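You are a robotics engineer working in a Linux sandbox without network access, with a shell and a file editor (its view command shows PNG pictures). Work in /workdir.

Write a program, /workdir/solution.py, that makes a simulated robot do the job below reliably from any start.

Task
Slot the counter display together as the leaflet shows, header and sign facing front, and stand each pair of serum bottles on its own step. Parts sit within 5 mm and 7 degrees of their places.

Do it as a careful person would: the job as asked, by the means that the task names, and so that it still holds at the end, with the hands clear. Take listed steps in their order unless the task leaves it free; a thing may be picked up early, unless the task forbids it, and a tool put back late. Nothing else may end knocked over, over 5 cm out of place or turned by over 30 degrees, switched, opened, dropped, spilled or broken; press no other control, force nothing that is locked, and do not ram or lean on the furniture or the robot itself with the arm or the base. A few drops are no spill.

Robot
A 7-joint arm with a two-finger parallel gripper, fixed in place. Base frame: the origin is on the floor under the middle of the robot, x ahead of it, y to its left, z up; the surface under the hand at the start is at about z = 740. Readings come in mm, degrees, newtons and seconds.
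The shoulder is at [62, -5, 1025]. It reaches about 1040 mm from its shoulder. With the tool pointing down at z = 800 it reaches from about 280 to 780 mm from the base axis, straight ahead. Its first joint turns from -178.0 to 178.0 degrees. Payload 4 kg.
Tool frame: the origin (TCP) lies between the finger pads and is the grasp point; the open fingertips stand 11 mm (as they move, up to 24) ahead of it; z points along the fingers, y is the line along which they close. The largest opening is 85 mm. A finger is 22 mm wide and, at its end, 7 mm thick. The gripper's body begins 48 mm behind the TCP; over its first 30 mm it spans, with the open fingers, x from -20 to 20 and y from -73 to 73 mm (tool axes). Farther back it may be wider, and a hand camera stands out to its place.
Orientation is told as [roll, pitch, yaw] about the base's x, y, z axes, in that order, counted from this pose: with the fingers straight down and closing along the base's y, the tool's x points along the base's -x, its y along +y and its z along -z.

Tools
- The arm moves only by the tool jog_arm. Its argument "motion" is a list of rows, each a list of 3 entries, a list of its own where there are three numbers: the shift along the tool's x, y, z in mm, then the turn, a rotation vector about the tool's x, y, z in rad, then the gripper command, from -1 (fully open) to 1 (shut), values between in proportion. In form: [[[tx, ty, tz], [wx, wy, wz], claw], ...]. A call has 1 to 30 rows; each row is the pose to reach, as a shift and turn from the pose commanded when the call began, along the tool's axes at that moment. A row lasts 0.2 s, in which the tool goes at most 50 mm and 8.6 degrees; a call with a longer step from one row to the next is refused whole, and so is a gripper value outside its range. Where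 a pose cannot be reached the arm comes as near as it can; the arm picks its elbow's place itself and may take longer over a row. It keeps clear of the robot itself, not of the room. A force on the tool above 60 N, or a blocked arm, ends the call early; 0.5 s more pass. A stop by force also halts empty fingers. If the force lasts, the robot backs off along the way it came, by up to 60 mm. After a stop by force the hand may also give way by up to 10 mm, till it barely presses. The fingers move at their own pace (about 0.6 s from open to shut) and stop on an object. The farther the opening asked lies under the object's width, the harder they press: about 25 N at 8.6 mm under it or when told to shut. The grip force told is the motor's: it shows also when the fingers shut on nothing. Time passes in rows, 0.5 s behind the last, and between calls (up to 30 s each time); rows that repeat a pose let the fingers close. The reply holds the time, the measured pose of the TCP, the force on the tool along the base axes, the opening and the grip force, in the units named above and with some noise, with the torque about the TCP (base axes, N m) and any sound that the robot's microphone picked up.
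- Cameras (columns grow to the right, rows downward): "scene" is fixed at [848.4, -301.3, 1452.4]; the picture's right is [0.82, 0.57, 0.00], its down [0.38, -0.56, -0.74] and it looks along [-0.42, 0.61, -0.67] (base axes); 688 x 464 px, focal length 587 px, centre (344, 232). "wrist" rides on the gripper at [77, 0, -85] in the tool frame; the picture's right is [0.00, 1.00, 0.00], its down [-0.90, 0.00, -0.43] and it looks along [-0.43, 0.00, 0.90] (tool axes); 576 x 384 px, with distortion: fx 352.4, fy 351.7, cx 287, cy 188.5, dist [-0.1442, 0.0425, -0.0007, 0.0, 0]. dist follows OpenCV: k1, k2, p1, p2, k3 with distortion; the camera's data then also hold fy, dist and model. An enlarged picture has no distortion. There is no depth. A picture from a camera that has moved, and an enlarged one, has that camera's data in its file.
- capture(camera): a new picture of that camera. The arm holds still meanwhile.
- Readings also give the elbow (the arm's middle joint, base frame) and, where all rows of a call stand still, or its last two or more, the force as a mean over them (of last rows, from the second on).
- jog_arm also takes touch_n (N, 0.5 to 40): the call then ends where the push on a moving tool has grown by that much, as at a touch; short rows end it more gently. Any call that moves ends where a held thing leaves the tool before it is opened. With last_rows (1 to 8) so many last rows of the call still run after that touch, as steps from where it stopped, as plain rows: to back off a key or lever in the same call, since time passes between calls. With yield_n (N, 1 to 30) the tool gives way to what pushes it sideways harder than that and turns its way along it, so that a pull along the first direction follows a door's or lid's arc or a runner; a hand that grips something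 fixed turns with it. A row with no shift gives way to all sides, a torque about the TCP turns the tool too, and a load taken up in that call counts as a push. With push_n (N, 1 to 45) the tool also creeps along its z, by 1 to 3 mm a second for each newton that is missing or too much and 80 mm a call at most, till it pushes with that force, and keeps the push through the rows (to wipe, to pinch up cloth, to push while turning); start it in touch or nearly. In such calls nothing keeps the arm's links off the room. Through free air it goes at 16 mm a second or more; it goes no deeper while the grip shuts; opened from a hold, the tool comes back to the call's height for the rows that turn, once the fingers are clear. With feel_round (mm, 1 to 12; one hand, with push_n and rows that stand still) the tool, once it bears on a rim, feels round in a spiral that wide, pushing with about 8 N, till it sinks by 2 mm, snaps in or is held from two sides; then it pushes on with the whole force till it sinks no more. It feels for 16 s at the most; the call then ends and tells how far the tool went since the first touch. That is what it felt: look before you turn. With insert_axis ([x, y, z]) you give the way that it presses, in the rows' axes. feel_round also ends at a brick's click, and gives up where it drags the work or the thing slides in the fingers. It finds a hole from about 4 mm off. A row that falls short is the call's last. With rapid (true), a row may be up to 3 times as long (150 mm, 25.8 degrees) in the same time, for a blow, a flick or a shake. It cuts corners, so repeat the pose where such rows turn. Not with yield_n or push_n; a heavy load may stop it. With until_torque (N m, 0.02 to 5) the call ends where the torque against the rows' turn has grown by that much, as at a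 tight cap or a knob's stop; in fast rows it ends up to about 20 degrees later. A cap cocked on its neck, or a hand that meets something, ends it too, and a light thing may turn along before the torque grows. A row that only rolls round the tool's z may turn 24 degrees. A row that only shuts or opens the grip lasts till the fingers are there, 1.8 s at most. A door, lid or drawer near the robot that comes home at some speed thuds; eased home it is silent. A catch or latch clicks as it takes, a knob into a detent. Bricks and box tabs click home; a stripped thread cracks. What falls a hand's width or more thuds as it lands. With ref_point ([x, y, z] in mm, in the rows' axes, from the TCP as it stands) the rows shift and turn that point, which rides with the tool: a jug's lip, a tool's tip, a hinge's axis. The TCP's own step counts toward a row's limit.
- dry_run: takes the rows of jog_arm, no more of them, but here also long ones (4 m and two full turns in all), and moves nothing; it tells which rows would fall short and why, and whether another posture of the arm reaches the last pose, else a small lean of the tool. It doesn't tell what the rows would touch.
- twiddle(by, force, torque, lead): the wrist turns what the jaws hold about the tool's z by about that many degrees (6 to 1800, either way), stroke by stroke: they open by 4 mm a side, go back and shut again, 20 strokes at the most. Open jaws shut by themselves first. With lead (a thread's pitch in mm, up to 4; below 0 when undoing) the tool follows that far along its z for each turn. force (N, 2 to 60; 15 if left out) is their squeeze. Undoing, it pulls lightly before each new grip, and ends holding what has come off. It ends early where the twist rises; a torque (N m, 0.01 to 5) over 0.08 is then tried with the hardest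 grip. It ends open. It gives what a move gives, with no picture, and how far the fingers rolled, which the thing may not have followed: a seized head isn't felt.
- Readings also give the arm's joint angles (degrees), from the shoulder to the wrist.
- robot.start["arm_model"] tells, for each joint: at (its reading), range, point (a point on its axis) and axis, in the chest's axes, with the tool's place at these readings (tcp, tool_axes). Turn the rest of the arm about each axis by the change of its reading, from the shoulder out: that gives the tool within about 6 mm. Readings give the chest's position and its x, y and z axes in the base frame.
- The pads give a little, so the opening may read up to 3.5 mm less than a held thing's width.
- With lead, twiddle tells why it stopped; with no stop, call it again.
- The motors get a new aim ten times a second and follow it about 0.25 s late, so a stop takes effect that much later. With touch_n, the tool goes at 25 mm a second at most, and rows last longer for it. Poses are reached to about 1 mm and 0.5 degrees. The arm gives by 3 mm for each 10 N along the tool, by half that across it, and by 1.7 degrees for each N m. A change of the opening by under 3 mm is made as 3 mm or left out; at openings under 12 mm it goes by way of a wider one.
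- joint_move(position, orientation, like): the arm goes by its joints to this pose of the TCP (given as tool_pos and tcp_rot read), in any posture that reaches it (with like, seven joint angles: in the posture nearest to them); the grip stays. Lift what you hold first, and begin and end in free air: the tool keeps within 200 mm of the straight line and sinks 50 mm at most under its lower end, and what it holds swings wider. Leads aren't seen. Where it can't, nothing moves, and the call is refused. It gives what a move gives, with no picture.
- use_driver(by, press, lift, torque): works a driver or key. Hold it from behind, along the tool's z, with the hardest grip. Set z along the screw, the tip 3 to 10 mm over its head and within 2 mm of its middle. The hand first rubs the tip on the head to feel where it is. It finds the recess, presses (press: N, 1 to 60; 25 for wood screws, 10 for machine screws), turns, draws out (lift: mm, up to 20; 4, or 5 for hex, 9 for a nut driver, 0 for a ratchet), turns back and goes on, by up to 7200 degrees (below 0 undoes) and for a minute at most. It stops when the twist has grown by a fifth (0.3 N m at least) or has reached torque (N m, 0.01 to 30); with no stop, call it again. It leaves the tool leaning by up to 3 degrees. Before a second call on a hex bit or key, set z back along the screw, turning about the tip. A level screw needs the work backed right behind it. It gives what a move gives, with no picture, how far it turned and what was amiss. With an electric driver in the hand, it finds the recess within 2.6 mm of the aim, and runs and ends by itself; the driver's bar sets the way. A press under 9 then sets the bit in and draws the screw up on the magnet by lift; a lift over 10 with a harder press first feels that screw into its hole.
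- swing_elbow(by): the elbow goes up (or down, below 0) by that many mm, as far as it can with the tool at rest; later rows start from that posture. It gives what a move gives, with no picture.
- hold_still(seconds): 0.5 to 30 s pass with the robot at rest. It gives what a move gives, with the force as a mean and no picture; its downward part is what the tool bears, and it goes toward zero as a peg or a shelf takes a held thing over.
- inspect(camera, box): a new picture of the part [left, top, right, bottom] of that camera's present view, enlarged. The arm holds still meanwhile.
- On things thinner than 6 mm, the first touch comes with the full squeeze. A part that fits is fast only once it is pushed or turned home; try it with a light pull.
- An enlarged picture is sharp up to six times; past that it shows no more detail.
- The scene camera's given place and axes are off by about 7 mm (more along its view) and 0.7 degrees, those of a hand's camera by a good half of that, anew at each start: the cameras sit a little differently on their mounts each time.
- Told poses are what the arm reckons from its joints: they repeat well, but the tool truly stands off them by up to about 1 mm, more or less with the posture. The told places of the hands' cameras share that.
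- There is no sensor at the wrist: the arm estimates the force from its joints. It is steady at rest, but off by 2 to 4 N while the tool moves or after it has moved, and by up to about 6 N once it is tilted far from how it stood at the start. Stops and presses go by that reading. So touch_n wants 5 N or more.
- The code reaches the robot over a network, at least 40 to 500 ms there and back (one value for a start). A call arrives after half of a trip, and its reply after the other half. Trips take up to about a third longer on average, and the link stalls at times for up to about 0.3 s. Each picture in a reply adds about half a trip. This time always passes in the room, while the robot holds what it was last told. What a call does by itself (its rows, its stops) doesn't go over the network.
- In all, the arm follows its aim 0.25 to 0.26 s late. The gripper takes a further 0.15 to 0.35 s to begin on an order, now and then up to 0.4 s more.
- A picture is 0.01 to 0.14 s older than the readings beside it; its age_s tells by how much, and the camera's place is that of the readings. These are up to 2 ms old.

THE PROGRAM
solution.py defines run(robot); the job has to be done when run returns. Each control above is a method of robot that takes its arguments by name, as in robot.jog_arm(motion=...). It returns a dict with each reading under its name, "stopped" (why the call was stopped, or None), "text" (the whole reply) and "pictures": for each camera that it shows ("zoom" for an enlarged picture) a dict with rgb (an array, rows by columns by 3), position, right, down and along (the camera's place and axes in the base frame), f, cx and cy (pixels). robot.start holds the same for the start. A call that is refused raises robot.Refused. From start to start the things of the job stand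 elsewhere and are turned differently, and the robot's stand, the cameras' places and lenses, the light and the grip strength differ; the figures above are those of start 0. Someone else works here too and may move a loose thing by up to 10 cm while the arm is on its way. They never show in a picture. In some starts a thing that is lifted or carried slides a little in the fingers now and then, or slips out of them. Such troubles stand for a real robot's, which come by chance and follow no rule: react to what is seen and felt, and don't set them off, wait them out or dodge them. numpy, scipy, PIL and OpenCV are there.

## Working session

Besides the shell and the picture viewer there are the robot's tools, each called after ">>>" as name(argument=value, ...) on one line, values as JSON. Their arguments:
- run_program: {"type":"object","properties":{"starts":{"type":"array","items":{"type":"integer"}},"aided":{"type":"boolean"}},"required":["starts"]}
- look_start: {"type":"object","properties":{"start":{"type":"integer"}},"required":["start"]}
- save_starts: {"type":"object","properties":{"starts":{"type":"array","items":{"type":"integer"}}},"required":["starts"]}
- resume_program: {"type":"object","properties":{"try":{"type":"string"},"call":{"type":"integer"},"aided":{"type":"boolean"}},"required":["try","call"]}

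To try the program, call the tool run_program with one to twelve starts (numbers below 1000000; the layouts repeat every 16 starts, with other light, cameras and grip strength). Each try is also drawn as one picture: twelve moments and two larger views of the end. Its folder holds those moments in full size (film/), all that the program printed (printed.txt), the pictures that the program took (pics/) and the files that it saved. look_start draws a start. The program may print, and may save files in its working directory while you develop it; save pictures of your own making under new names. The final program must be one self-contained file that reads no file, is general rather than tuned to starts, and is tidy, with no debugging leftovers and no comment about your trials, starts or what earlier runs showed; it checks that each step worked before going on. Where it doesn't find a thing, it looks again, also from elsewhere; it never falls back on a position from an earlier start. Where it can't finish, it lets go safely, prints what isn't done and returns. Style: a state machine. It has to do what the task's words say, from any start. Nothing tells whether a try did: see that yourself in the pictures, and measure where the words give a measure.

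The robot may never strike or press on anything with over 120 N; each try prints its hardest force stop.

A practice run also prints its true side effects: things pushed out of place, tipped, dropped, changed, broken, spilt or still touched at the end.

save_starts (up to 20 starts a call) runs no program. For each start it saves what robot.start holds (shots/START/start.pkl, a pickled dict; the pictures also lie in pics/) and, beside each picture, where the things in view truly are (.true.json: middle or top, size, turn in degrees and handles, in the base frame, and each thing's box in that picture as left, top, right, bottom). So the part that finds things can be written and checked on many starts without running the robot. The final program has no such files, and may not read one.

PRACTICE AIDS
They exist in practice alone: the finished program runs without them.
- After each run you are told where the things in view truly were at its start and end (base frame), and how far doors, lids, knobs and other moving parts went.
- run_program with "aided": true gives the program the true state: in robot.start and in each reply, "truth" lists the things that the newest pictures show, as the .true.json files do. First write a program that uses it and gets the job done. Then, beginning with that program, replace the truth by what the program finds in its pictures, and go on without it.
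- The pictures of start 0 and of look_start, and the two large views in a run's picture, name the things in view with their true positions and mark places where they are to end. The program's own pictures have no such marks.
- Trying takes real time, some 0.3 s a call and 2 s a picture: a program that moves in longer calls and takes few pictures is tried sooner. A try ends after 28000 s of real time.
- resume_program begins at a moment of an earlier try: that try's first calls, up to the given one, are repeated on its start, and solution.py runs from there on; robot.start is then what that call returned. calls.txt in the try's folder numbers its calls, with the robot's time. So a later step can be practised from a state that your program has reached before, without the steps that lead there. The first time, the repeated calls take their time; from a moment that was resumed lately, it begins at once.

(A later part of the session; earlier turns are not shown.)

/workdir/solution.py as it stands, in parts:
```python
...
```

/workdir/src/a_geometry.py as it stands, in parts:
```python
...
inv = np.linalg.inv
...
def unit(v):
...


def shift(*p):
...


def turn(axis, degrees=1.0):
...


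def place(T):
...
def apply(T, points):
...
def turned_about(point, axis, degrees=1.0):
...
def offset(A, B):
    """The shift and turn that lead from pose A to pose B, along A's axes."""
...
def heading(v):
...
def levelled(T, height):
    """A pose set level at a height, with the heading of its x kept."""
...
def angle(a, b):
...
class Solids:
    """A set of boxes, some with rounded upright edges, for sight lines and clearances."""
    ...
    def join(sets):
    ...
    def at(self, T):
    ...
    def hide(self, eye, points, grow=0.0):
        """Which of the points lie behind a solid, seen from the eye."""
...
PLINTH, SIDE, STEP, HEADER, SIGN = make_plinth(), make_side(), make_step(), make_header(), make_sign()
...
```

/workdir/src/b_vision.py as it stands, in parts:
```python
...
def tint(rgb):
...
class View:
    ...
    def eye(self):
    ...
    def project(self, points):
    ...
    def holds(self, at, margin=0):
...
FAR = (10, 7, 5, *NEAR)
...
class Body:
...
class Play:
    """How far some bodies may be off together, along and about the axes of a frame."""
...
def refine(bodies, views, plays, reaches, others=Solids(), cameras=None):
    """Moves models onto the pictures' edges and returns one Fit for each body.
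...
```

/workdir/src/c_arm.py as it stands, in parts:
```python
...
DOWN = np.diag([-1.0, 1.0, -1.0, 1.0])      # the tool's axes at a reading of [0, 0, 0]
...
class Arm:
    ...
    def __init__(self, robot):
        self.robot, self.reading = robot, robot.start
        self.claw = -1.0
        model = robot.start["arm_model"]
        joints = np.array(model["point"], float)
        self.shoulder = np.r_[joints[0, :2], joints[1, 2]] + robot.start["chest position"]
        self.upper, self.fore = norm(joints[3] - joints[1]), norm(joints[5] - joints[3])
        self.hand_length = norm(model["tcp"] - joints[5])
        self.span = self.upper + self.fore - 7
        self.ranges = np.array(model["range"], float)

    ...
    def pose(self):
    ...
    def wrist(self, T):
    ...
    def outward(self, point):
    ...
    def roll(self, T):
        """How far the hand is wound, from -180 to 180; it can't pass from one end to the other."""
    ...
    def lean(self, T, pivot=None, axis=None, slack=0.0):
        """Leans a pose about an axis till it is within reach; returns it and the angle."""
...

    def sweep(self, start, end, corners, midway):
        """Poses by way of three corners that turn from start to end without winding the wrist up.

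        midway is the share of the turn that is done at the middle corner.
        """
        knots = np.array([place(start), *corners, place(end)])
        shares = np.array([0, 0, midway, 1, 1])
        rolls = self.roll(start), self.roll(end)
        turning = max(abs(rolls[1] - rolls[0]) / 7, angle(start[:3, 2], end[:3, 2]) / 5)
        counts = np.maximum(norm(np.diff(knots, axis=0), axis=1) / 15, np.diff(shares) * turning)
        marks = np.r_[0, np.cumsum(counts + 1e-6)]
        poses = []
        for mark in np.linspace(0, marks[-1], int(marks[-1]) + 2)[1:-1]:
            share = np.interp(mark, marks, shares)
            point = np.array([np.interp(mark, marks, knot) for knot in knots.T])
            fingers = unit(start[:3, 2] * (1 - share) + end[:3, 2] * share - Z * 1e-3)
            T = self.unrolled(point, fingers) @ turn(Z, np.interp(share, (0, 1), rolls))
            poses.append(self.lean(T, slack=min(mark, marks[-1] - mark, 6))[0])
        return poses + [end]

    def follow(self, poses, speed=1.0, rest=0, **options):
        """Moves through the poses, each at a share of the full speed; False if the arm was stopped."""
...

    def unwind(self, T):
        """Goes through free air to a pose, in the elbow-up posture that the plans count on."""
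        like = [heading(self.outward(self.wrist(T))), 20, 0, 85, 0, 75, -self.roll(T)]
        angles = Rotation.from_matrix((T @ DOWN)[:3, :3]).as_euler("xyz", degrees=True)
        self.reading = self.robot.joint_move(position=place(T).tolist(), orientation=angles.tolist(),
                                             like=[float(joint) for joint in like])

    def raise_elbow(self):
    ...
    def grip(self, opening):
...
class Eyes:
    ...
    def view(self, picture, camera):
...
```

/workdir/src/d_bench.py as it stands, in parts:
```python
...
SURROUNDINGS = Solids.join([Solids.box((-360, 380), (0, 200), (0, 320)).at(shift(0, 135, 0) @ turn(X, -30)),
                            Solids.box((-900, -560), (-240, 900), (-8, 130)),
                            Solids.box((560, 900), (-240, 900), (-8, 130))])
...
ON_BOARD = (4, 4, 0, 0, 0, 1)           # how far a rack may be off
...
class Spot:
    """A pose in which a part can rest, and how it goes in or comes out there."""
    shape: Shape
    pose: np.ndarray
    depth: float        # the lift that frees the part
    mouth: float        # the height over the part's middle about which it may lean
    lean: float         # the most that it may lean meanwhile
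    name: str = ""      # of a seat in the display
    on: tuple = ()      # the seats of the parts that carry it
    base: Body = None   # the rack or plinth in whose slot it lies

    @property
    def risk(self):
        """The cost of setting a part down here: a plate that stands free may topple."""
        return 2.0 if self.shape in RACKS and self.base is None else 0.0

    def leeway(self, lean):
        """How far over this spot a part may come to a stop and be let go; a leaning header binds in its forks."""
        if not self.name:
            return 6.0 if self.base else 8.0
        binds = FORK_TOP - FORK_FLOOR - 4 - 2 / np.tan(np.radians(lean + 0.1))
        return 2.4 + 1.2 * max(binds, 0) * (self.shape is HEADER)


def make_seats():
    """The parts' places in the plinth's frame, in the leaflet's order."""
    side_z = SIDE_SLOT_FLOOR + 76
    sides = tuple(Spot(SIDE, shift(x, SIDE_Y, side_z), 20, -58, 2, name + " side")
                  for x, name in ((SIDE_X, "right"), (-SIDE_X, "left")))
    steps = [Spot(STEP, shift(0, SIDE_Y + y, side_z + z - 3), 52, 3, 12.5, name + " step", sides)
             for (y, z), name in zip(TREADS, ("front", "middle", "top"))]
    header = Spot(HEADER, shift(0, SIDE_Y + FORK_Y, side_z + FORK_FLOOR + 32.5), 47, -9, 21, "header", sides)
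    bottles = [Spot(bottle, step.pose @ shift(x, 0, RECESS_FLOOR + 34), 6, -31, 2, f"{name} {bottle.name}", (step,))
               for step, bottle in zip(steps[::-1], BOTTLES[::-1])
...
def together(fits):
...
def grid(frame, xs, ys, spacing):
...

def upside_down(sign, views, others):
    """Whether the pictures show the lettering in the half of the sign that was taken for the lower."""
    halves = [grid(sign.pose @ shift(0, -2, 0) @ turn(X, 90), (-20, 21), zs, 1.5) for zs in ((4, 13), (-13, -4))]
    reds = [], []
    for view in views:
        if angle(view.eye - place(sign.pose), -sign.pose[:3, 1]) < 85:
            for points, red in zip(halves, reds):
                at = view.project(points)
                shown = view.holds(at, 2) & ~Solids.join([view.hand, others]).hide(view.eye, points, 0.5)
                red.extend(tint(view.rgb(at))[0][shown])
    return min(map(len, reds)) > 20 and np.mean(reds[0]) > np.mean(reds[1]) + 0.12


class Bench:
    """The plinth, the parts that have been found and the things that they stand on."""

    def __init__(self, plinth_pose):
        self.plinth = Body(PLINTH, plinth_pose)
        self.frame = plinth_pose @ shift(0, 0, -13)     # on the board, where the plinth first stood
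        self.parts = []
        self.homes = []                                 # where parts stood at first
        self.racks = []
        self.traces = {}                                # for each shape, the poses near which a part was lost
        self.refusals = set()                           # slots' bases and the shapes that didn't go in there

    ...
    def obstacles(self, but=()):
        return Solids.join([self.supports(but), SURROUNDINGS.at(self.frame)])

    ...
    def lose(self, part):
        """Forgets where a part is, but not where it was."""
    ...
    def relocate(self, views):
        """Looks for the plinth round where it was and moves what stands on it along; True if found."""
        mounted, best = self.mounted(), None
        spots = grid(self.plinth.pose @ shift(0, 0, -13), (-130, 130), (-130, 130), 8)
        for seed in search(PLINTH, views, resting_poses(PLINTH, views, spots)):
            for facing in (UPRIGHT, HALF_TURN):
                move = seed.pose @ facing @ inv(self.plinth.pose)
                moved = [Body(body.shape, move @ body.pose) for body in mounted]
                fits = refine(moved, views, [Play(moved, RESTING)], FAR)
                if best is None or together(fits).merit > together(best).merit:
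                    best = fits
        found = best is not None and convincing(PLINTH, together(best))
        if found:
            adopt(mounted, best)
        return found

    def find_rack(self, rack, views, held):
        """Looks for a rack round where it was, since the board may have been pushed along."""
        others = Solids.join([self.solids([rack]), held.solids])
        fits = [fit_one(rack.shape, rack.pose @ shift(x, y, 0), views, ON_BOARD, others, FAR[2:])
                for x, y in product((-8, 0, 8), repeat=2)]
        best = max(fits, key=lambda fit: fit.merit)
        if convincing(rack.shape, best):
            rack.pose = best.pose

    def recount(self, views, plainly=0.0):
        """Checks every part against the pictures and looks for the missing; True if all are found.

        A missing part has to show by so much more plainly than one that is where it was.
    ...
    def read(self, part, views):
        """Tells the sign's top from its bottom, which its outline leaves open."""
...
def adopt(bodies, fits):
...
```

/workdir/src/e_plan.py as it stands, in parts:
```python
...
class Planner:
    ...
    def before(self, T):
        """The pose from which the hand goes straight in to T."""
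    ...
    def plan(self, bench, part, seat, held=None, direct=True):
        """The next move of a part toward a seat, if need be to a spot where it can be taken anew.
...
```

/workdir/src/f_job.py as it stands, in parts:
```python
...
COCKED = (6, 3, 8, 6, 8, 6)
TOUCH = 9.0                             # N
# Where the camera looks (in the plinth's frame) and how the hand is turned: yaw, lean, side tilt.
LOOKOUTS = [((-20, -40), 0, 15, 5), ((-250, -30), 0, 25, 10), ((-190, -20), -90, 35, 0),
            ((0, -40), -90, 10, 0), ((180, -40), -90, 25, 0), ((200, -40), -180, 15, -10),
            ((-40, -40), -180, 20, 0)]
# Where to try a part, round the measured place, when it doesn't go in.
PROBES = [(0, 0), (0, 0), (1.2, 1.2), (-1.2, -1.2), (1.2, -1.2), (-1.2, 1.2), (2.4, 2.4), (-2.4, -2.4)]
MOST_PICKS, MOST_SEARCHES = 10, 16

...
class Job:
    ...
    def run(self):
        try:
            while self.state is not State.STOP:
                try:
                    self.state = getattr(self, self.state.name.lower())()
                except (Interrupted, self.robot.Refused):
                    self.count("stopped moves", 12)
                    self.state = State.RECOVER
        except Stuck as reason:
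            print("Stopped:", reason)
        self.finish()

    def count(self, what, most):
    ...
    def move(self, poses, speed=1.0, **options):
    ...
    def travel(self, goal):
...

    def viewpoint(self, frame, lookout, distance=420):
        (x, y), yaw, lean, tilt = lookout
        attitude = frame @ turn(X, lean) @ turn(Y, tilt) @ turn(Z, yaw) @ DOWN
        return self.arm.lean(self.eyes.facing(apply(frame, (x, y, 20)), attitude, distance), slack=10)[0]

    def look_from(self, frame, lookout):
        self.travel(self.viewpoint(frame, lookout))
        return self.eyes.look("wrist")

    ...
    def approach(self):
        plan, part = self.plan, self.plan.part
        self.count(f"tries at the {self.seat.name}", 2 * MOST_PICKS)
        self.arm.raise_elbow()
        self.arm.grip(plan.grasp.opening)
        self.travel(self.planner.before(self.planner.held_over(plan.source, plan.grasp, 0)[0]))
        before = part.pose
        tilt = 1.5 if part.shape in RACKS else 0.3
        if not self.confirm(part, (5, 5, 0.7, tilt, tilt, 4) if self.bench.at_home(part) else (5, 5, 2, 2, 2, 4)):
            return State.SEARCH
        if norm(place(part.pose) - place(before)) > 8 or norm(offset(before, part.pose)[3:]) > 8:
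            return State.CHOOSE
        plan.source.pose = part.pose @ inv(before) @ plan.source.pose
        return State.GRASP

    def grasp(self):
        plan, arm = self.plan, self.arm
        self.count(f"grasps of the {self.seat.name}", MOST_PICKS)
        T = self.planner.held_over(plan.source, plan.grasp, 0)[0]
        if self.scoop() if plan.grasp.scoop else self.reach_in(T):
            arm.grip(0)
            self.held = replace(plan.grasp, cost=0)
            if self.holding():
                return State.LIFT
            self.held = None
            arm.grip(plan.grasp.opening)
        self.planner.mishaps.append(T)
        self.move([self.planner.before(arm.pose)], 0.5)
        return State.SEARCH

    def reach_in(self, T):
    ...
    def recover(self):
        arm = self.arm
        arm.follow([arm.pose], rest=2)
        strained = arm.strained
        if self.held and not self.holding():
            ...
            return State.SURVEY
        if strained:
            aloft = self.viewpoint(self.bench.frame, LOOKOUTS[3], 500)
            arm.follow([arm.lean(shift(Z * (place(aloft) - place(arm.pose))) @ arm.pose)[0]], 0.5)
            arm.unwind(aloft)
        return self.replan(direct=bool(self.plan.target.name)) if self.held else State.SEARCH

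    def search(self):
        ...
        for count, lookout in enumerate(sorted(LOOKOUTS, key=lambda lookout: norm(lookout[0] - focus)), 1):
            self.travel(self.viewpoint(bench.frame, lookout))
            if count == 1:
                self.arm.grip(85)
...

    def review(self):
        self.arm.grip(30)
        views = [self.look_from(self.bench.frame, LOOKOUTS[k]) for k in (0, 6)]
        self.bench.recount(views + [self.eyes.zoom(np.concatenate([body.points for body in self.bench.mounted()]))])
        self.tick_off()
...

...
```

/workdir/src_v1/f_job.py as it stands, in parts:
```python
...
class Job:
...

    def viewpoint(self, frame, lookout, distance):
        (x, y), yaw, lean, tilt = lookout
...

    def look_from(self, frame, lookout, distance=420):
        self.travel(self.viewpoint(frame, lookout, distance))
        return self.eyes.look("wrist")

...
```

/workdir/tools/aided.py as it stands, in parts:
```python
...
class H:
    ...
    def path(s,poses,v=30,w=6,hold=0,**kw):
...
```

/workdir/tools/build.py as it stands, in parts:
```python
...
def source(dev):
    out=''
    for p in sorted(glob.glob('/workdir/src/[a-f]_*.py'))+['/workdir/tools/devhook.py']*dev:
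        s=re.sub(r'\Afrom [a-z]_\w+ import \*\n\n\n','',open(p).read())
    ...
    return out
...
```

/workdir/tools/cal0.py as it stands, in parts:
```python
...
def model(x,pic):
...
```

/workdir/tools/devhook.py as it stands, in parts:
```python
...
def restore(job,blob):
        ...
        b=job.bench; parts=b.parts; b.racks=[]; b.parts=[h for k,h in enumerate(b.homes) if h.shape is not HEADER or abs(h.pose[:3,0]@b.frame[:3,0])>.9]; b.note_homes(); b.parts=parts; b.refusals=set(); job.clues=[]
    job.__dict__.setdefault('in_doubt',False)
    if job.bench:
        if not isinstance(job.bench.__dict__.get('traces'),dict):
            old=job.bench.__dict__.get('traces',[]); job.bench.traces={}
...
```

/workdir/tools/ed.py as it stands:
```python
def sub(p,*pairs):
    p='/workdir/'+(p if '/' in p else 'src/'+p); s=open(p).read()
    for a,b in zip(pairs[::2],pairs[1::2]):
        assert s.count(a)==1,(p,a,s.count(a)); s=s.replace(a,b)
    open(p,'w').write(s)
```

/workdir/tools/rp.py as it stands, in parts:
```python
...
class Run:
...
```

```bash
cd /workdir && PYTHONPATH=tools:$PYTHONPATH python - <<'E'
from ed import sub
sub('src/c_arm.py','''        model = robot.start["arm_model"]
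''','''        self.model = model = robot.start["arm_model"]
        self.chest = shift(robot.start["chest position"])
''',
'''joints[1, 2]] + robot.start["chest position"]''','''joints[1, 2]] + place(self.chest)''',
'''    @property
    def strained(self):
        """Whether a joint stands at an end of its range."""
        return np.abs(self.ranges.T - self.reading["joint angles"]).min() < 3
''','''    @property
    def joints(self):
        return np.array(self.reading["joint angles"], float)

    @property
    def strained(self):
        """Whether a joint stands at an end of its range."""
        return np.abs(self.ranges.T - self.joints).min() < 3

    @property
    def flipped(self):
        """Whether the wrist is bent the other way than the plans count on."""
        return self.joints[5] < 0 or abs(self.joints[4]) > 125

    def pose_at(self, joints):
        """The tool's pose at these joint angles."""
        T = shift(self.model["tcp"])
        T[:3, :3] = np.transpose(self.model["tool_axes"])
        for k in reversed(range(len(joints))):
            T = turned_about(self.model["point"][k], self.model["axis"][k], joints[k] - self.model["at"][k]) @ T
        return self.chest @ T
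''',
'''    def sweep(self, start, end, corners, midway):
''','''    def eased(self, point, fingers):
        """The fingers' way at a point, turned toward the forearm where the wrist can't bend that far."""
        for _ in range(4):
            forearm = self.forearm(point - fingers * self.hand_length)
            excess = angle(forearm, fingers) - 112
            if excess <= 0:
                break
            fingers = apply(turn(unit(np.cross(fingers, forearm)), excess), fingers)
        return fingers

    def sweep(self, start, end, corners, midway):
''',
'''            fingers = unit(start[:3, 2] * (1 - share) + end[:3, 2] * share - Z * 1e-3)
''','''            fingers = self.eased(point, unit(start[:3, 2] * (1 - share) + end[:3, 2] * share - Z * 1e-3))
''',
'''    def unwind(self, T):
        """Goes through free air to a pose, in the elbow-up posture that the plans count on."""
        like = [heading(self.outward(self.wrist(T))), 20, 0, 85, 0, 75, -self.roll(T)]
        angles = Rotation.from_matrix((T @ DOWN)[:3, :3]).as_euler("xyz", degrees=True)
        self.reading = self.robot.joint_move(position=place(T).tolist(), orientation=angles.tolist(),
                                             like=[float(joint) for joint in like])
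''','''    def go_by_joints(self, T, **options):
        angles = Rotation.from_matrix((T @ DOWN)[:3, :3]).as_euler("xyz", degrees=True)
        self.reading = self.robot.joint_move(position=place(T).tolist(), orientation=angles.tolist(), **options)

    def unwind(self, T):
        """Goes through free air to a pose, in the elbow-up posture that the plans count on.

        If there is no direct way, the wrist is turned over high up, with the hand in line with the forearm.
        """
        usual = np.array([heading(self.outward(self.wrist(T))), 20, 0, 85, 0, 75, -self.roll(T)])
        try:
            self.go_by_joints(T, like=usual.tolist())
        except self.robot.Refused:
            self.go_by_joints(T)
            now = self.joints
            straight = np.array([usual[0], 0, 0, 75, now[4], np.copysign(15, now[5]), now[6]])
            turned = np.r_[straight[:4], 0, straight[5], usual[6]]
            for start, end in ((now, straight), (straight, turned), (turned, usual)):
                for joints in np.linspace(start, end, 4)[1:]:
                    self.go_by_joints(self.pose_at(joints), like=joints.tolist())
            self.go_by_joints(T, like=usual.tolist())
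''')
sub('src/f_job.py','''    def viewpoint(self, frame''','''    def unwind(self):
        """Takes the arm up and back into its usual posture."""
        arm, aloft = self.arm, self.viewpoint(self.bench.frame, LOOKOUTS[3], 500)
        arm.follow([arm.lean(shift(Z * (place(aloft) - place(arm.pose))) @ arm.pose)[0]], 0.5)
        arm.unwind(aloft)

    def viewpoint(self, frame''',
'''        self.arm.raise_elbow()
        self.arm.grip(plan.grasp.opening)
''','''        self.arm.raise_elbow()
        if self.arm.flipped:
            self.unwind()
        self.arm.grip(plan.grasp.opening)
''',
'''        if strained:
            aloft = self.viewpoint(self.bench.frame, LOOKOUTS[3], 500)
            arm.follow([arm.lean(shift(Z * (place(aloft) - place(arm.pose))) @ arm.pose)[0]], 0.5)
            arm.unwind(aloft)
''','''        if strained or arm.flipped:
            self.unwind()
''',
'''            arm.grip(0)
            self.held = replace''','''            arm.grip(max(plan.grasp.width - SQUEEZE, 0))
            self.held = replace''',
'''        self.planner.mishaps.append(T)
        self.move([self.planner.before(arm.pose)], 0.5)
''','''        self.planner.mishaps.append(T)
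        self.bench.lose(plan.part)
        self.move([self.planner.before(arm.pose)], 0.5)
''',
'''TOUCH = 9.0                             # N
''','''TOUCH = 9.0                             # N
SQUEEZE = 16.0                          # how far under a part's width the fingers are told to close
''',
'MOST_PICKS, MOST_SEARCHES = 10, 16','MOST_PICKS, MOST_SEARCHES = 16, 24',
'self.count("stopped moves", 12)','self.count("stopped moves", 20)')
sub('src/d_bench.py','''        self.frame = plinth_pose @ shift(0, 0, -13)     # on the board, where the plinth first stood
''','''        self.frame = plinth_pose @ shift(0, 0, -13)     # on the board, where the plinth first stood
        self.surroundings = SURROUNDINGS.at(self.frame)
''',
'SURROUNDINGS.at(self.frame)])','self.surroundings])',
'''        if found:
            adopt(mounted, best)
        return found
''','''        if found:
            self.follow_board(best[0].pose @ inv(self.plinth.pose), views)
            adopt(mounted, best)
        return found

    def follow_board(self, move, views):
        """Moves the board and all that is on it as the plinth has moved, if the racks show that it went along."""
        merits = []
        for T in (np.eye(4), move):
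            racks = [Body(rack.shape, T @ rack.pose) for rack in self.racks]
            merits.append(together(refine(racks, views, [Play(racks, ON_BOARD)], FAR[2:])).merit if racks else 0)
        if merits[1] > merits[0]:
            self.frame = move @ self.frame
            for body in self.bodies + self.racks + self.homes:
                body.pose = move @ body.pose
''')
sub('tools/devhook.py',"    job.__dict__.setdefault('in_doubt',False)\n","    job.__dict__.setdefault('in_doubt',False)\n    if job.bench: job.bench.__dict__.setdefault('surroundings',SURROUNDINGS.at(job.bench.frame))\n")
E
grep -n "^RESTING\|^FAR\|^NEAR\|FAR, NEAR\|def merit" -A1 src/b_vision.py
cat > /tmp/u.py <<'E'
from rp import *
r=Run('048_start720')
job=r.job(363,'search')
for n in (347,404,553,607): print(offset(job.arm.pose_at(np.array(r.rec[n][2]['joint angles'])),(setattr(job.arm,'reading',r.rec[n][2]),job.arm.pose)[1]))
job=r.job(363,'search'); b=job.bench; f0=b.frame
b.lose(job.plan.part)
ns=[n for n in range(364,373) if r.rec[n][0] in('capture','inspect')]
t=time.time(); print(b.recount([r.view(job,n) for n in ns],0.35),time.time()-t, offset(f0,b.frame))
R=turn(Z,45)[:3,:3]; print([R@place(p.pose) for p in b.parts if p.shape is SIGN],[R@place(p.pose) for p in b.racks])
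for d in sorted(glob.glob('/workdir/runs/04[2458]_*')):
    J=np.array([c[2]['joint angles'] for c in Run(os.path.basename(d)).rec[4:] if c[2] and 'joint angles' in c[2]])
    if J[:,5].min()<15 or abs(J[:,4]).max()>100: print(d[-12:],J[:,5].min(),abs(J[:,4]).max())
E
PYTHONPATH=tools:$PYTHONPATH python /tmp/u.py
```

```text
145:RESTING = (20, 20, 0.5, 0.1, 0.1, 20)       # how far a pose may be off: shifts, then turns
146-ANY_POSE = (20, 20, 20, 20, 20, 20)
147:NEAR = (3, 2, 1.2, 1.2)                     # how far to look for edges, round by round
148:FAR = (10, 7, 5, *NEAR)
149-
--
181:    def merit(self):
182-        return self.seen * (self.support - 0.33)
[-0.36 -0.01  0.52 -0.04 -0.04 -0.04]
[-0.09  0.28  0.    0.02  0.04  0.  ]
[ 0.43 -0.41 -0.37  0.06  0.    0.06]
[-0.75 -0.15 -0.17 -0.01 -0.04  0.01]
True 21.07432532310486 [27.87 -0.93  0.29  0.12 -0.01  0.8 ]
[array([-150.4 ,  477.63,  754.92])] [array([-30.5 , 500.31, 753.71]), array([-90.16, 499.73, 753.7 ]), array([-122.47,  659.22,  754.04]), array([-185.18,  502.88,  753.7 ])]
042_start394 12.7 25.7
042_start408 13.2 77.2
044_start519 36.4 136.0
048_start720 -118.3 175.5
```

```bash
cd /workdir && grep -n "def levelled" -A4 src/*.py && PYTHONPATH=tools:$PYTHONPATH python - <<'E'
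from ed import sub
sub('src/d_bench.py','''            self.follow_board(best[0].pose @ inv(self.plinth.pose), views)
''','''            self.follow_board(levelled(best[0].pose, 0) @ inv(levelled(self.plinth.pose, 0)), views)
''')
E
python tools/build.py dev 048_start720:345:choose 048_start720:595:choose
```

```text
src/a_geometry.py:78:def levelled(T, height):
src/a_geometry.py-79-    """A pose set level at a height, with the heading of its x kept."""
src/a_geometry.py-80-    return shift(*place(T)[:2], height) @ turn(Z, heading(T[:3, 0]))
src/a_geometry.py-81-
src/a_geometry.py-82-
```

>>> resume_program(try="048_start720", call=595, aided=true)

```text
start 720: the program ran to its end; ended at 1111 s after 34 calls; force stops 0; side effects: none; picture: runs/050_start720/film.png
truly, at the start (base frame, mm): display side middle [313.0, 397.0, 824.0], turned -45.0 degrees; display side middle [270.0, 440.0, 824.0], turned -45.0 degrees; display step middle [712.0, 217.0, 763.0], turned -45.0 degrees; serum bottle middle [429.0, 168.0, 782.0], turned -20.0 degrees; serum bottle middle [313.0, 301.0, 782.0], turned -23.0 degrees; display step middle [655.0, 161.0, 763.0], turned -45.0 degrees; serum bottle middle [511.0, 86.0, 782.0], turned 30.0 degrees; serum bottle middle [400.0, 219.0, 782.0], turned -45.0 degrees; display step middle [599.0, 104.0, 763.0], turned -45.0 degrees; serum bottle middle [346.0, 250.0, 782.0], turned -70.0 degrees; serum bottle middle [470.0, 127.0, 782.0], turned 5.0 degrees; display header middle [362.0, 574.0, 800.0], turned -45.0 degrees; display sign middle [206.0, 511.0, 769.0], turned -45.0 degrees
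truly, at the end (base frame, mm): display side middle [563.0, 283.0, 830.0], turned -45.0 degrees; display side middle [463.0, 382.0, 830.0], turned -45.0 degrees; display step middle [544.0, 365.0, 867.0], turned -45.0 degrees; serum bottle middle [491.0, 267.0, 850.0], turned -21.0 degrees; serum bottle middle [447.0, 312.0, 850.0], turned -25.0 degrees; display step middle [507.0, 327.0, 837.0], turned -45.0 degrees; serum bottle middle [531.0, 304.0, 880.0], turned 56.0 degrees; serum bottle middle [485.0, 349.0, 880.0], turned -31.0 degrees; display step middle [470.0, 289.0, 807.0], turned -45.0 degrees; serum bottle middle [522.0, 388.0, 910.0], turned -72.0 degrees; serum bottle middle [567.0, 342.0, 910.0], turned 27.0 degrees; display header middle [569.0, 390.0, 912.0], turned -45.0 degrees; display sign middle [438.0, 257.0, 781.0], turned 136.0 degrees; display work board middle [478.0, 295.0, 750.0], turned -44.0 degrees; display plinth middle [507.0, 326.0, 761.0], turned -45.0 degrees
The display stands complete.
```

>>> resume_program(try="048_start720", call=345, aided=true)

```text
start 720: the program ran to its end; ended at 883 s after 239 calls; force stops 0; side effects: none; picture: runs/051_start720/film.png
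truly, at the start (base frame, mm): display side middle [313.0, 397.0, 824.0], turned -45.0 degrees; display side middle [270.0, 440.0, 824.0], turned -45.0 degrees; display step middle [712.0, 217.0, 763.0], turned -45.0 degrees; serum bottle middle [429.0, 168.0, 782.0], turned -20.0 degrees; serum bottle middle [313.0, 301.0, 782.0], turned -23.0 degrees; display step middle [655.0, 161.0, 763.0], turned -45.0 degrees; serum bottle middle [511.0, 86.0, 782.0], turned 30.0 degrees; serum bottle middle [400.0, 219.0, 782.0], turned -45.0 degrees; display step middle [599.0, 104.0, 763.0], turned -45.0 degrees; serum bottle middle [346.0, 250.0, 782.0], turned -70.0 degrees; serum bottle middle [470.0, 127.0, 782.0], turned 5.0 degrees; display header middle [362.0, 574.0, 800.0], turned -45.0 degrees; display sign middle [206.0, 511.0, 769.0], turned -45.0 degrees
truly, at the end (base frame, mm): display side middle [546.0, 302.0, 830.0], turned -46.0 degrees; display side middle [448.0, 402.0, 830.0], turned -46.0 degrees; display step middle [529.0, 384.0, 867.0], turned -46.0 degrees; serum bottle middle [474.0, 287.0, 850.0], turned -22.0 degrees; serum bottle middle [430.0, 332.0, 850.0], turned -26.0 degrees; display step middle [491.0, 346.0, 837.0], turned -45.0 degrees; serum bottle middle [514.0, 323.0, 880.0], turned 55.0 degrees; serum bottle middle [469.0, 369.0, 880.0], turned -32.0 degrees; display step middle [453.0, 310.0, 807.0], turned -46.0 degrees; serum bottle middle [506.0, 408.0, 910.0], turned -73.0 degrees; serum bottle middle [551.0, 361.0, 910.0], turned 26.0 degrees; display header middle [554.0, 408.0, 912.0], turned -45.0 degrees; display sign middle [422.0, 276.0, 781.0], turned -46.0 degrees; display work board middle [461.0, 315.0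, 750.0], turned -45.0 degrees; display plinth middle [491.0, 345.0, 761.0], turned -46.0 degrees
The display stands complete.
```

```bash
cd /workdir && for d in runs/050_* runs/051_*; do echo == $d; sed 's/; the commanded pose is//' $d/log.txt | grep -v "grasp>lift\|approach>grasp\|insert>release" | cut -c1-150; done
```

```text
== runs/050_start720
595 0s choose>approach sign cost 5.7 to 'sign' lean 0.0 0.0 tilt 0 0 w4
612 1089s aim>insert slip(-1.6 1.1 -1.1 0.2 -0.1 0.1) fit 226/0.92 err(0.3 1.2 -0.5) tilt 0/180 | base fit 2128/0.90 err(-0.1 1.7 -0.5) tilt 0/0
621 1100s verify>choose misfit(-0.6 0.3 -0.1) 0.3 fit 328/0.99 err(0.8 1.2 -0.9) tilt 0/180
623 1100s choose>review 
623 1111s review>stop missing []  err(0.6 0.7 -0.2) tilt 0/0
== runs/051_start720
345 0s choose>approach sign cost 13.5 to '' lean 0.0 0.0 tilt 16 60 w80s at(-219.9 -85.3 21.0)t0
349 513s grasp>search w 85.2 look 181/0.98/1.00
363 526s search>choose missing [] sign(-268.9 -106.4 6.7)t78 err(1.1 0.9 -0.5) tilt 0/0 cpu9
372 526s choose>approach sign cost 17.4 to '' lean 0.0 0.0 tilt 47 45 w42s at(-314.9 -80.8 40.0)t90 cpu43
376 581s grasp>search w 56.4 look 92/0.96/1.00
390 593s search>choose missing [] sign(-269.4 -98.6 7.5)t76 err(1.4 0.9 -0.9) tilt 0/0 cpu10
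399 593s choose>approach sign cost 14.1 to '' lean 0.0 0.0 tilt 16 60 w80s at(-219.9 -85.3 21.0)t0
418 636s aim>insert slip(-1.7 -2.1 2.0 -0.2 1.0 0.3) fit 572/0.98 err(-1.0 2.3 0.3) tilt 1/179 | base fit 872/0.93 err(0.4 0.8 -0.5) tilt 0/0
   ! 425 stopped in row 4: the held thing left the tool  [] F [-3.4, -4.0, 0.2] w 64.5
420 641s insert>EXC stops [-2.2] left -2.2 F(-3.4 -4.0 0.2) probes 7
425 644s recover>search 
427 661s search>choose missing [] sign(-211.9 -73.3 19.6)t167 err(1.1 0.9 -0.5) tilt 0/0 cpu11
437 661s choose>approach sign cost 17.7 to '' lean 0.0 0.0 tilt 32 60 w4 at(-314.9 -80.8 40.0)t90 cpu43
451 715s aim>carry slip(-2.3 1.1 1.7 0.0 -4.2 -0.3) fit 90/0.89 err(0.8 1.2 -3.1) tilt 94/90 | base fit 0/0.00 err(0.2 1.9 -0.9) tilt 0/0
454 716s aim>insert slip(-2.1 0.2 0.9 0.1 2.8 0.0) fit 89/0.93 err(-1.6 1.5 -4.0) tilt 87/86 | base fit 0/0.00 err(0.2 1.9 -0.9) tilt 0/0
456 723s insert>aim stops [16.0] left 34.3 F(-1.1 0.7 -0.8) probes 7
462 723s aim>insert slip(2.5 -0.1 6.0 -0.0 -3.4 -0.0) fit 95/0.54 err(-3.2 0.2 12.9) tilt 93/90 | base fit 0/0.00 err(0.2 1.9 -0.9) tilt 0/0
464 731s insert>aim stops [14.8, 14.9] left 34.9 F(-1.5 1.8 -2.1) probes 6
471 731s aim>carry slip(-23.0 0.6 6.0 -0.1 10.1 0.0) fit 59/0.73 err(-4.5 1.6 -3.7) tilt 80/87 | base fit 0/0.00 err(0.2 1.9 -0.9) tilt 0/0
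474 734s aim>insert slip(0.2 -0.3 -0.6 0.2 0.4 0.0) fit 66/0.79 err(-3.9 2.0 -4.0) tilt 90/97 | base fit 0/0.00 err(0.2 1.9 -0.9) tilt 0/0
484 745s verify>choose misfit(-0.2 -1.5 -2.6) 0.3 fit 132/0.84 err(-7.9 2.0 -0.2) tilt 90/90
486 745s choose>approach sign cost 11.4 to '' lean 0.0 0.0 tilt 45 45 w4 at(-314.9 -80.8 21.0)t0
502 780s aim>carry slip(2.8 -0.8 1.8 0.2 -5.9 -0.0) fit 293/0.92 err(2.6 1.6 -2.3) tilt 6/0 | base fit 0/0.00 err(0.8 0.3 -0.8) tilt 0/0
505 782s aim>insert slip(-2.2 0.0 -1.2 -0.1 2.0 0.0) fit 264/0.96 err(1.3 1.3 -2.2) tilt 2/6 | base fit 0/0.00 err(0.8 0.3 -0.8) tilt 0/0
514 793s verify>choose misfit(0.1 0.8 -1.1) 0.8 fit 346/1.00 err(0.6 1.3 -1.5) tilt 1/0
516 793s choose>approach sign cost 6.5 to 'sign' lean 0.0 0.0 tilt 1 0 w4
530 816s aim>carry slip(2.4 1.5 -0.2 0.1 -3.2 0.0) fit 226/0.88 err(-0.3 1.3 -1.6) tilt 3/1 | base fit 2152/0.89 err(0.7 2.0 -1.0) tilt 0/0
533 823s aim>insert slip(-1.4 -0.8 -1.3 0.5 3.5 0.0) fit 291/0.96 err(0.1 1.8 0.2) tilt 4/3 | base fit 897/0.86 err(0.2 2.3 -0.3) tilt 0/0
542 833s verify>choose misfit(-0.6 0.3 -0.7) 0.6 fit 290/0.97 err(0.7 1.8 -1.0) tilt 1/0
544 833s choose>approach sign cost 6.1 to 'sign' lean 0.0 0.0 tilt 1 0 w4
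558 853s aim>insert slip(-1.2 1.2 -0.7 0.0 -0.4 0.1) fit 222/0.93 err(0.5 1.7 0.1) tilt 0/0 | base fit 2201/0.90 err(-0.0 1.2 -0.6) tilt 0/0
560 861s insert>aim stops [13.1, 12.7] left 36.4 F(0.4 -0.3 -0.4) probes 7
567 861s aim>insert slip(1.1 0.4 -0.5 0.3 -0.1 -0.1) fit 226/0.90 err(0.3 1.3 -0.7) tilt 1/2 | base fit 2208/0.90 err(-0.0 1.2 -0.5) tilt 0/0
576 872s verify>choose misfit(0.7 0.2 -0.5) 0.8 fit 327/1.00 err(-0.3 1.5 -1.1) tilt 1/0
578 872s choose>review 
578 883s review>stop missing []  err(0.2 0.8 -0.3) tilt 0/0
```

```bash
cd /workdir && PYTHONPATH=tools:$PYTHONPATH python - <<'E'
from ed import sub
s=open('src/d_bench.py').read()
a=s.index('def upside_down'); b=s.index('class Bench')
s=s[:a]+'''def upside_down(sign, views, others):
    """Whether the plainest picture shows the lettering in the half of the sign that was taken for the lower."""
    halves = [grid(sign.pose @ shift(0, -2, 0) @ turn(X, 90), (-20, 21), zs, 1.5) for zs in ((4, 13), (-13, -4))]

    def redness(view, points):
        at = view.project(points)
        return tint(view.rgb(at))[0][view.holds(at, 2) & ~Solids.join([view.hand, others]).hide(view.eye, points, 0.5)]

    pairs = [[redness(view, points) for points in halves] for view in views
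             if angle(view.eye - place(sign.pose), -sign.pose[:3, 1]) < 85]
    contrasts = [upper.mean() - lower.mean() for upper, lower in pairs if min(len(upper), len(lower)) > 20]
    return max(contrasts, key=abs, default=0) > 0.12


'''+s[b:]
open('src/d_bench.py','w').write(s)
sub('src/f_job.py','''    def look_from(self, frame, lookout):
        self.travel(self.viewpoint(frame, lookout))
''','''    def look_from(self, frame, lookout, distance=420):
        self.travel(self.viewpoint(frame, lookout, distance))
''','def viewpoint(self, frame, lookout, distance=420):','def viewpoint(self, frame, lookout, distance):',
'''            self.travel(self.viewpoint(bench.frame, lookout))
''','''            self.travel(self.viewpoint(bench.frame, lookout, 420))
''',
'''        views = [self.look_from(self.bench.frame, LOOKOUTS[k]) for k in (0, 6)]
''','''        views = [self.look_from(self.bench.plinth.pose, BEFORE_SIGN, 220)]
        views += [self.look_from(self.bench.frame, LOOKOUTS[k]) for k in (0, 6)]
''',
'''            ((-40, -40), -180, 20, 0)]
''','''            ((-40, -40), -180, 20, 0)]
BEFORE_SIGN = ((0, SIGN_Y - 70), 0, 0, 0)
''')
sub('src/f_job.py','def viewpoint(self, frame, lookout, distance):','def viewpoint(self, frame, lookout, distance=SIGHT):',
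'def look_from(self, frame, lookout, distance=420):','def look_from(self, frame, lookout, distance=SIGHT):',
'self.viewpoint(bench.frame, lookout, 420)','self.viewpoint(bench.frame, lookout)',
'''# Where the camera looks (in''','''SIGHT = 420.0                           # from how far the hand's camera looks the board over
# Where the camera looks (in''')
E
python tools/build.py dev 048_start720:345:choose 048_start720:595:choose
```

```text
(no output)
```

>>> resume_program(try="048_start720", call=595, aided=true)

```text
start 720: the program ran to its end; ended at 1554 s after 315 calls; force stops 0; side effects: none; picture: runs/052_start720/film.png
truly, at the start (base frame, mm): display side middle [313.0, 397.0, 824.0], turned -45.0 degrees; display side middle [270.0, 440.0, 824.0], turned -45.0 degrees; display step middle [712.0, 217.0, 763.0], turned -45.0 degrees; serum bottle middle [429.0, 168.0, 782.0], turned -20.0 degrees; serum bottle middle [313.0, 301.0, 782.0], turned -23.0 degrees; display step middle [655.0, 161.0, 763.0], turned -45.0 degrees; serum bottle middle [511.0, 86.0, 782.0], turned 30.0 degrees; serum bottle middle [400.0, 219.0, 782.0], turned -45.0 degrees; display step middle [599.0, 104.0, 763.0], turned -45.0 degrees; serum bottle middle [346.0, 250.0, 782.0], turned -70.0 degrees; serum bottle middle [470.0, 127.0, 782.0], turned 5.0 degrees; display header middle [362.0, 574.0, 800.0], turned -45.0 degrees; display sign middle [206.0, 511.0, 769.0], turned -45.0 degrees
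truly, at the end (base frame, mm): display side middle [564.0, 285.0, 830.0], turned -45.0 degrees; display side middle [465.0, 384.0, 830.0], turned -45.0 degrees; display step middle [546.0, 366.0, 867.0], turned -45.0 degrees; serum bottle middle [492.0, 269.0, 850.0], turned -21.0 degrees; serum bottle middle [448.0, 314.0, 850.0], turned -26.0 degrees; display step middle [509.0, 329.0, 837.0], turned -45.0 degrees; serum bottle middle [532.0, 306.0, 880.0], turned 55.0 degrees; serum bottle middle [486.0, 351.0, 880.0], turned -31.0 degrees; display step middle [471.0, 291.0, 807.0], turned -45.0 degrees; serum bottle middle [523.0, 390.0, 910.0], turned -72.0 degrees; serum bottle middle [568.0, 343.0, 910.0], turned 26.0 degrees; display header middle [571.0, 391.0, 912.0], turned -45.0 degrees; display sign middle [440.0, 258.0, 781.0], turned -45.0 degrees; display work board middle [479.0, 296.0, 750.0], turned -44.0 degrees; display plinth middle [508.0, 327.0, 761.0], turned -45.0 degrees
The display stands complete.
```

```bash
cd /workdir && for d in runs/052_*; do echo == $d; sed 's/; the commanded pose is//' $d/log.txt | grep -v "grasp>lift\|approach>grasp\|insert>release" | cut -c1-150; done
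```

```text
== runs/052_start720
595 0s choose>approach sign cost 5.7 to 'sign' lean 0.0 0.0 tilt 0 0 w4
612 1091s aim>insert slip(-2.6 1.1 -1.9 0.2 2.7 0.0) fit 217/0.93 err(0.8 0.9 0.5) tilt 3/180 | base fit 2162/0.91 err(-0.0 1.5 -0.6) tilt 0/0
614 1100s insert>aim stops [11.5, 10.6] left 36.0 F(-0.9 -0.6 0.5) probes 7
621 1100s aim>insert slip(-0.3 0.3 -1.4 0.2 -1.3 0.1) fit 229/0.93 err(1.0 1.4 0.7) tilt 1/173 | base fit 2136/0.90 err(0.2 1.7 -0.5) tilt 0/0
623 1108s insert>aim stops [11.0, 10.5] left 36.9 F(-0.1 -0.6 0.2) probes 6
630 1108s aim>insert slip(1.5 0.3 0.0 -0.1 -2.7 0.0) fit 230/0.89 err(0.7 1.3 1.3) tilt 3/172 | base fit 2151/0.90 err(0.8 1.3 -0.3) tilt 0/0
632 1117s insert>aim stops [11.2, 11.0] left 36.1 F(-0.4 -1.7 0.3) probes 5
639 1117s aim>carry slip(3.1 -0.3 1.7 0.1 -5.8 -0.1) fit 222/0.91 err(0.5 1.6 -0.7) tilt 6/174 | base fit 2103/0.91 err(0.2 1.9 -0.5) tilt 0/0
642 1124s aim>insert slip(-0.2 -0.5 6.2 0.1 1.0 -0.0) fit 279/1.00 err(1.0 1.2 -1.2) tilt 1/179 | base fit 623/0.93 err(0.9 1.8 -0.6) tilt 0/0
651 1135s verify>choose misfit(-0.2 -0.5 -0.5) 0.3 fit 290/1.00 err(0.7 1.7 -0.9) tilt 0/180
653 1135s choose>approach sign cost 6.0 to 'sign' lean 0.0 0.0 tilt 0 0 w4
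667 1154s aim>insert slip(-2.3 1.6 -0.8 -0.0 1.5 0.0) fit 224/0.88 err(0.2 1.6 0.1) tilt 2/180 | base fit 2080/0.90 err(0.6 2.0 -0.2) tilt 0/0
676 1165s verify>choose misfit(-0.5 0.3 -0.2) 0.5 fit 328/0.99 err(0.7 1.3 -1.0) tilt 1/180
678 1165s choose>review 
678 1177s review>choose missing []  err(0.4 1.6 -0.3) tilt 0/0
686 1177s choose>approach sign cost 21.2 to '' lean 0.0 0.0 tilt 30 30 w80 at(-289.7 -85.2 21.0)t180 cpu47
700 1233s aim>insert slip(-0.3 1.3 0.9 -1.5 -0.7 -0.8) fit 297/0.88 err(1.3 1.1 -1.3) tilt 178/180 | base fit 0/0.00 err(0.7 1.6 -0.8) tilt 0/0
709 1248s verify>choose misfit(0.8 0.6 0.3) 0.5 fit 346/0.99 err(0.6 1.1 -0.7) tilt 180/180
711 1248s choose>approach sign cost 16.7 to '' lean 0.0 0.0 tilt 30 60 w4 at(-289.5 -85.8 40.0)t90 cpu47
728 1322s aim>insert slip(-1.6 -1.1 0.1 0.1 0.2 0.2) fit 265/0.93 err(0.4 1.4 -1.6) tilt 90/89 | base fit 622/0.94 err(0.2 1.0 -0.8) tilt 0/0
738 1334s verify>choose misfit(-1.5 -2.6 0.1) 3.2 fit 312/0.90 err(0.8 1.1 -1.9) tilt 89/90
740 1334s choose>approach sign cost 11.0 to '' lean 0.0 0.0 tilt 59 30 w4 at(-290.8 -84.3 21.0)t0
756 1369s aim>insert slip(2.2 -0.8 0.1 0.3 -0.1 0.1) fit 96/1.00 err(0.1 1.1 -1.3) tilt 0/0 | base fit 0/0.00 err(-0.5 0.6 -0.7) tilt 0/0
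758 1377s insert>aim stops [7.2, 6.8] left 35.5 F(1.1 -0.2 1.6) probes 7
765 1377s aim>insert slip(-0.6 -0.4 2.0 -0.3 -1.2 0.2) fit 104/0.94 err(-1.7 1.5 -1.9) tilt 1/1 | base fit 0/0.00 err(-0.5 0.6 -0.7) tilt 0/0
767 1385s insert>aim stops [6.2, 6.1] left 34.7 F(0.1 0.2 -1.0) probes 6
774 1385s aim>insert slip(0.8 -0.2 -1.9 0.0 0.0 -0.0) fit 104/0.94 err(0.3 1.4 -1.6) tilt 0/1 | base fit 0/0.00 err(-0.5 0.6 -0.7) tilt 0/0
776 1393s insert>aim stops [7.0, 7.6] left 34.4 F(0.8 -1.3 0.0) probes 5
783 1393s aim>insert slip(0.4 -0.1 -0.3 0.1 -1.1 0.0) fit 100/0.93 err(0.2 1.8 -0.5) tilt 1/1 | base fit 0/0.00 err(-0.5 0.6 -0.7) tilt 0/0
785 1401s insert>aim stops [7.3, 8.1] left 34.8 F(-0.7 0.6 0.0) probes 4
792 1401s aim>insert slip(-0.1 0.3 0.2 -0.0 0.7 0.0) fit 104/0.92 err(0.6 1.5 -1.4) tilt 1/1 | base fit 0/0.00 err(-0.5 0.6 -0.7) tilt 0/0
794 1409s insert>aim stops [6.9, 6.9] left 35.2 F(-1.0 -0.3 2.1) probes 3
801 1409s aim>insert slip(0.3 -0.4 -0.8 0.0 -1.3 -0.0) fit 100/0.93 err(0.4 2.3 -0.2) tilt 1/1 | base fit 0/0.00 err(-0.5 0.6 -0.7) tilt 0/0
803 1417s insert>aim stops [8.2, 7.5] left 35.1 F(0.6 0.8 0.3) probes 2
810 1417s aim>insert slip(-0.2 0.4 0.5 -0.1 0.6 0.1) fit 104/0.94 err(0.2 1.7 -1.0) tilt 1/1 | base fit 0/0.00 err(-0.5 0.6 -0.7) tilt 0/0
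812 1425s insert>aim stops [7.2, 7.2] left 35.1 F(-1.0 1.2 0.4) probes 1
819 1425s aim>insert slip(-0.2 0.1 -0.1 0.0 0.3 -0.0) fit 104/0.92 err(0.3 1.2 -1.4) tilt 1/0 | base fit 0/0.00 err(-0.5 0.6 -0.7) tilt 0/0
821 1434s insert>carry stops [7.4, 7.4] left 35.1 F(0.8 -0.8 1.5) probes 8
829 1438s aim>insert slip(1.6 1.6 -1.0 0.6 0.0 -0.4) fit 376/0.99 err(0.4 2.9 -1.1) tilt 1/0 | base fit 545/0.89 err(0.1 2.2 -0.3) tilt 0/0
838 1449s verify>search misfit(-0.1 -0.6 -0.4) 0.3 fit 432/0.99 err(0.4 2.8 -0.8) tilt 0/0
840 1465s search>choose missing [] sign(-159.5 -87.0 20.2)t1 err(0.5 1.4 -0.2) tilt 0/0
849 1465s choose>approach sign cost 5.5 to 'sign' lean 0.0 0.0 tilt 1 0 w4
863 1490s aim>carry slip(-3.3 -1.1 0.4 -0.1 1.1 0.3) fit 127/0.90 err(0.3 1.8 -0.9) tilt 1/0 | base fit 1970/0.92 err(0.8 1.6 -0.6) tilt 0/0
866 1496s aim>insert slip(2.7 2.1 -0.4 0.7 -1.0 -0.3) fit 389/0.95 err(0.5 2.3 -0.8) tilt 1/1 | base fit 626/0.93 err(0.7 1.8 -0.3) tilt 0/0
875 1507s verify>choose misfit(-0.9 0.2 -0.5) 0.7 fit 451/1.00 err(1.1 2.0 -0.8) tilt 1/0
877 1507s choose>approach sign cost 5.3 to 'sign' lean 0.0 0.0 tilt 1 0 w4
891 1525s aim>insert slip(-1.6 -1.0 -0.3 0.2 0.4 0.3) fit 134/0.88 err(0.0 0.4 -0.8) tilt 1/0 | base fit 1989/0.92 err(0.7 1.5 -0.4) tilt 0/0
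900 1536s verify>choose misfit(1.9 -0.1 1.3) 0.6 fit 201/0.96 err(2.0 0.6 0.6) tilt 0/0
902 1536s choose>review 
902 1553s review>stop missing []  err(0.3 1.6 -0.3) tilt 0/0
```

```bash
cd /workdir && DROP="(11,{'sign':1})" python tools/build.py dev
```

```text
(no output)
```

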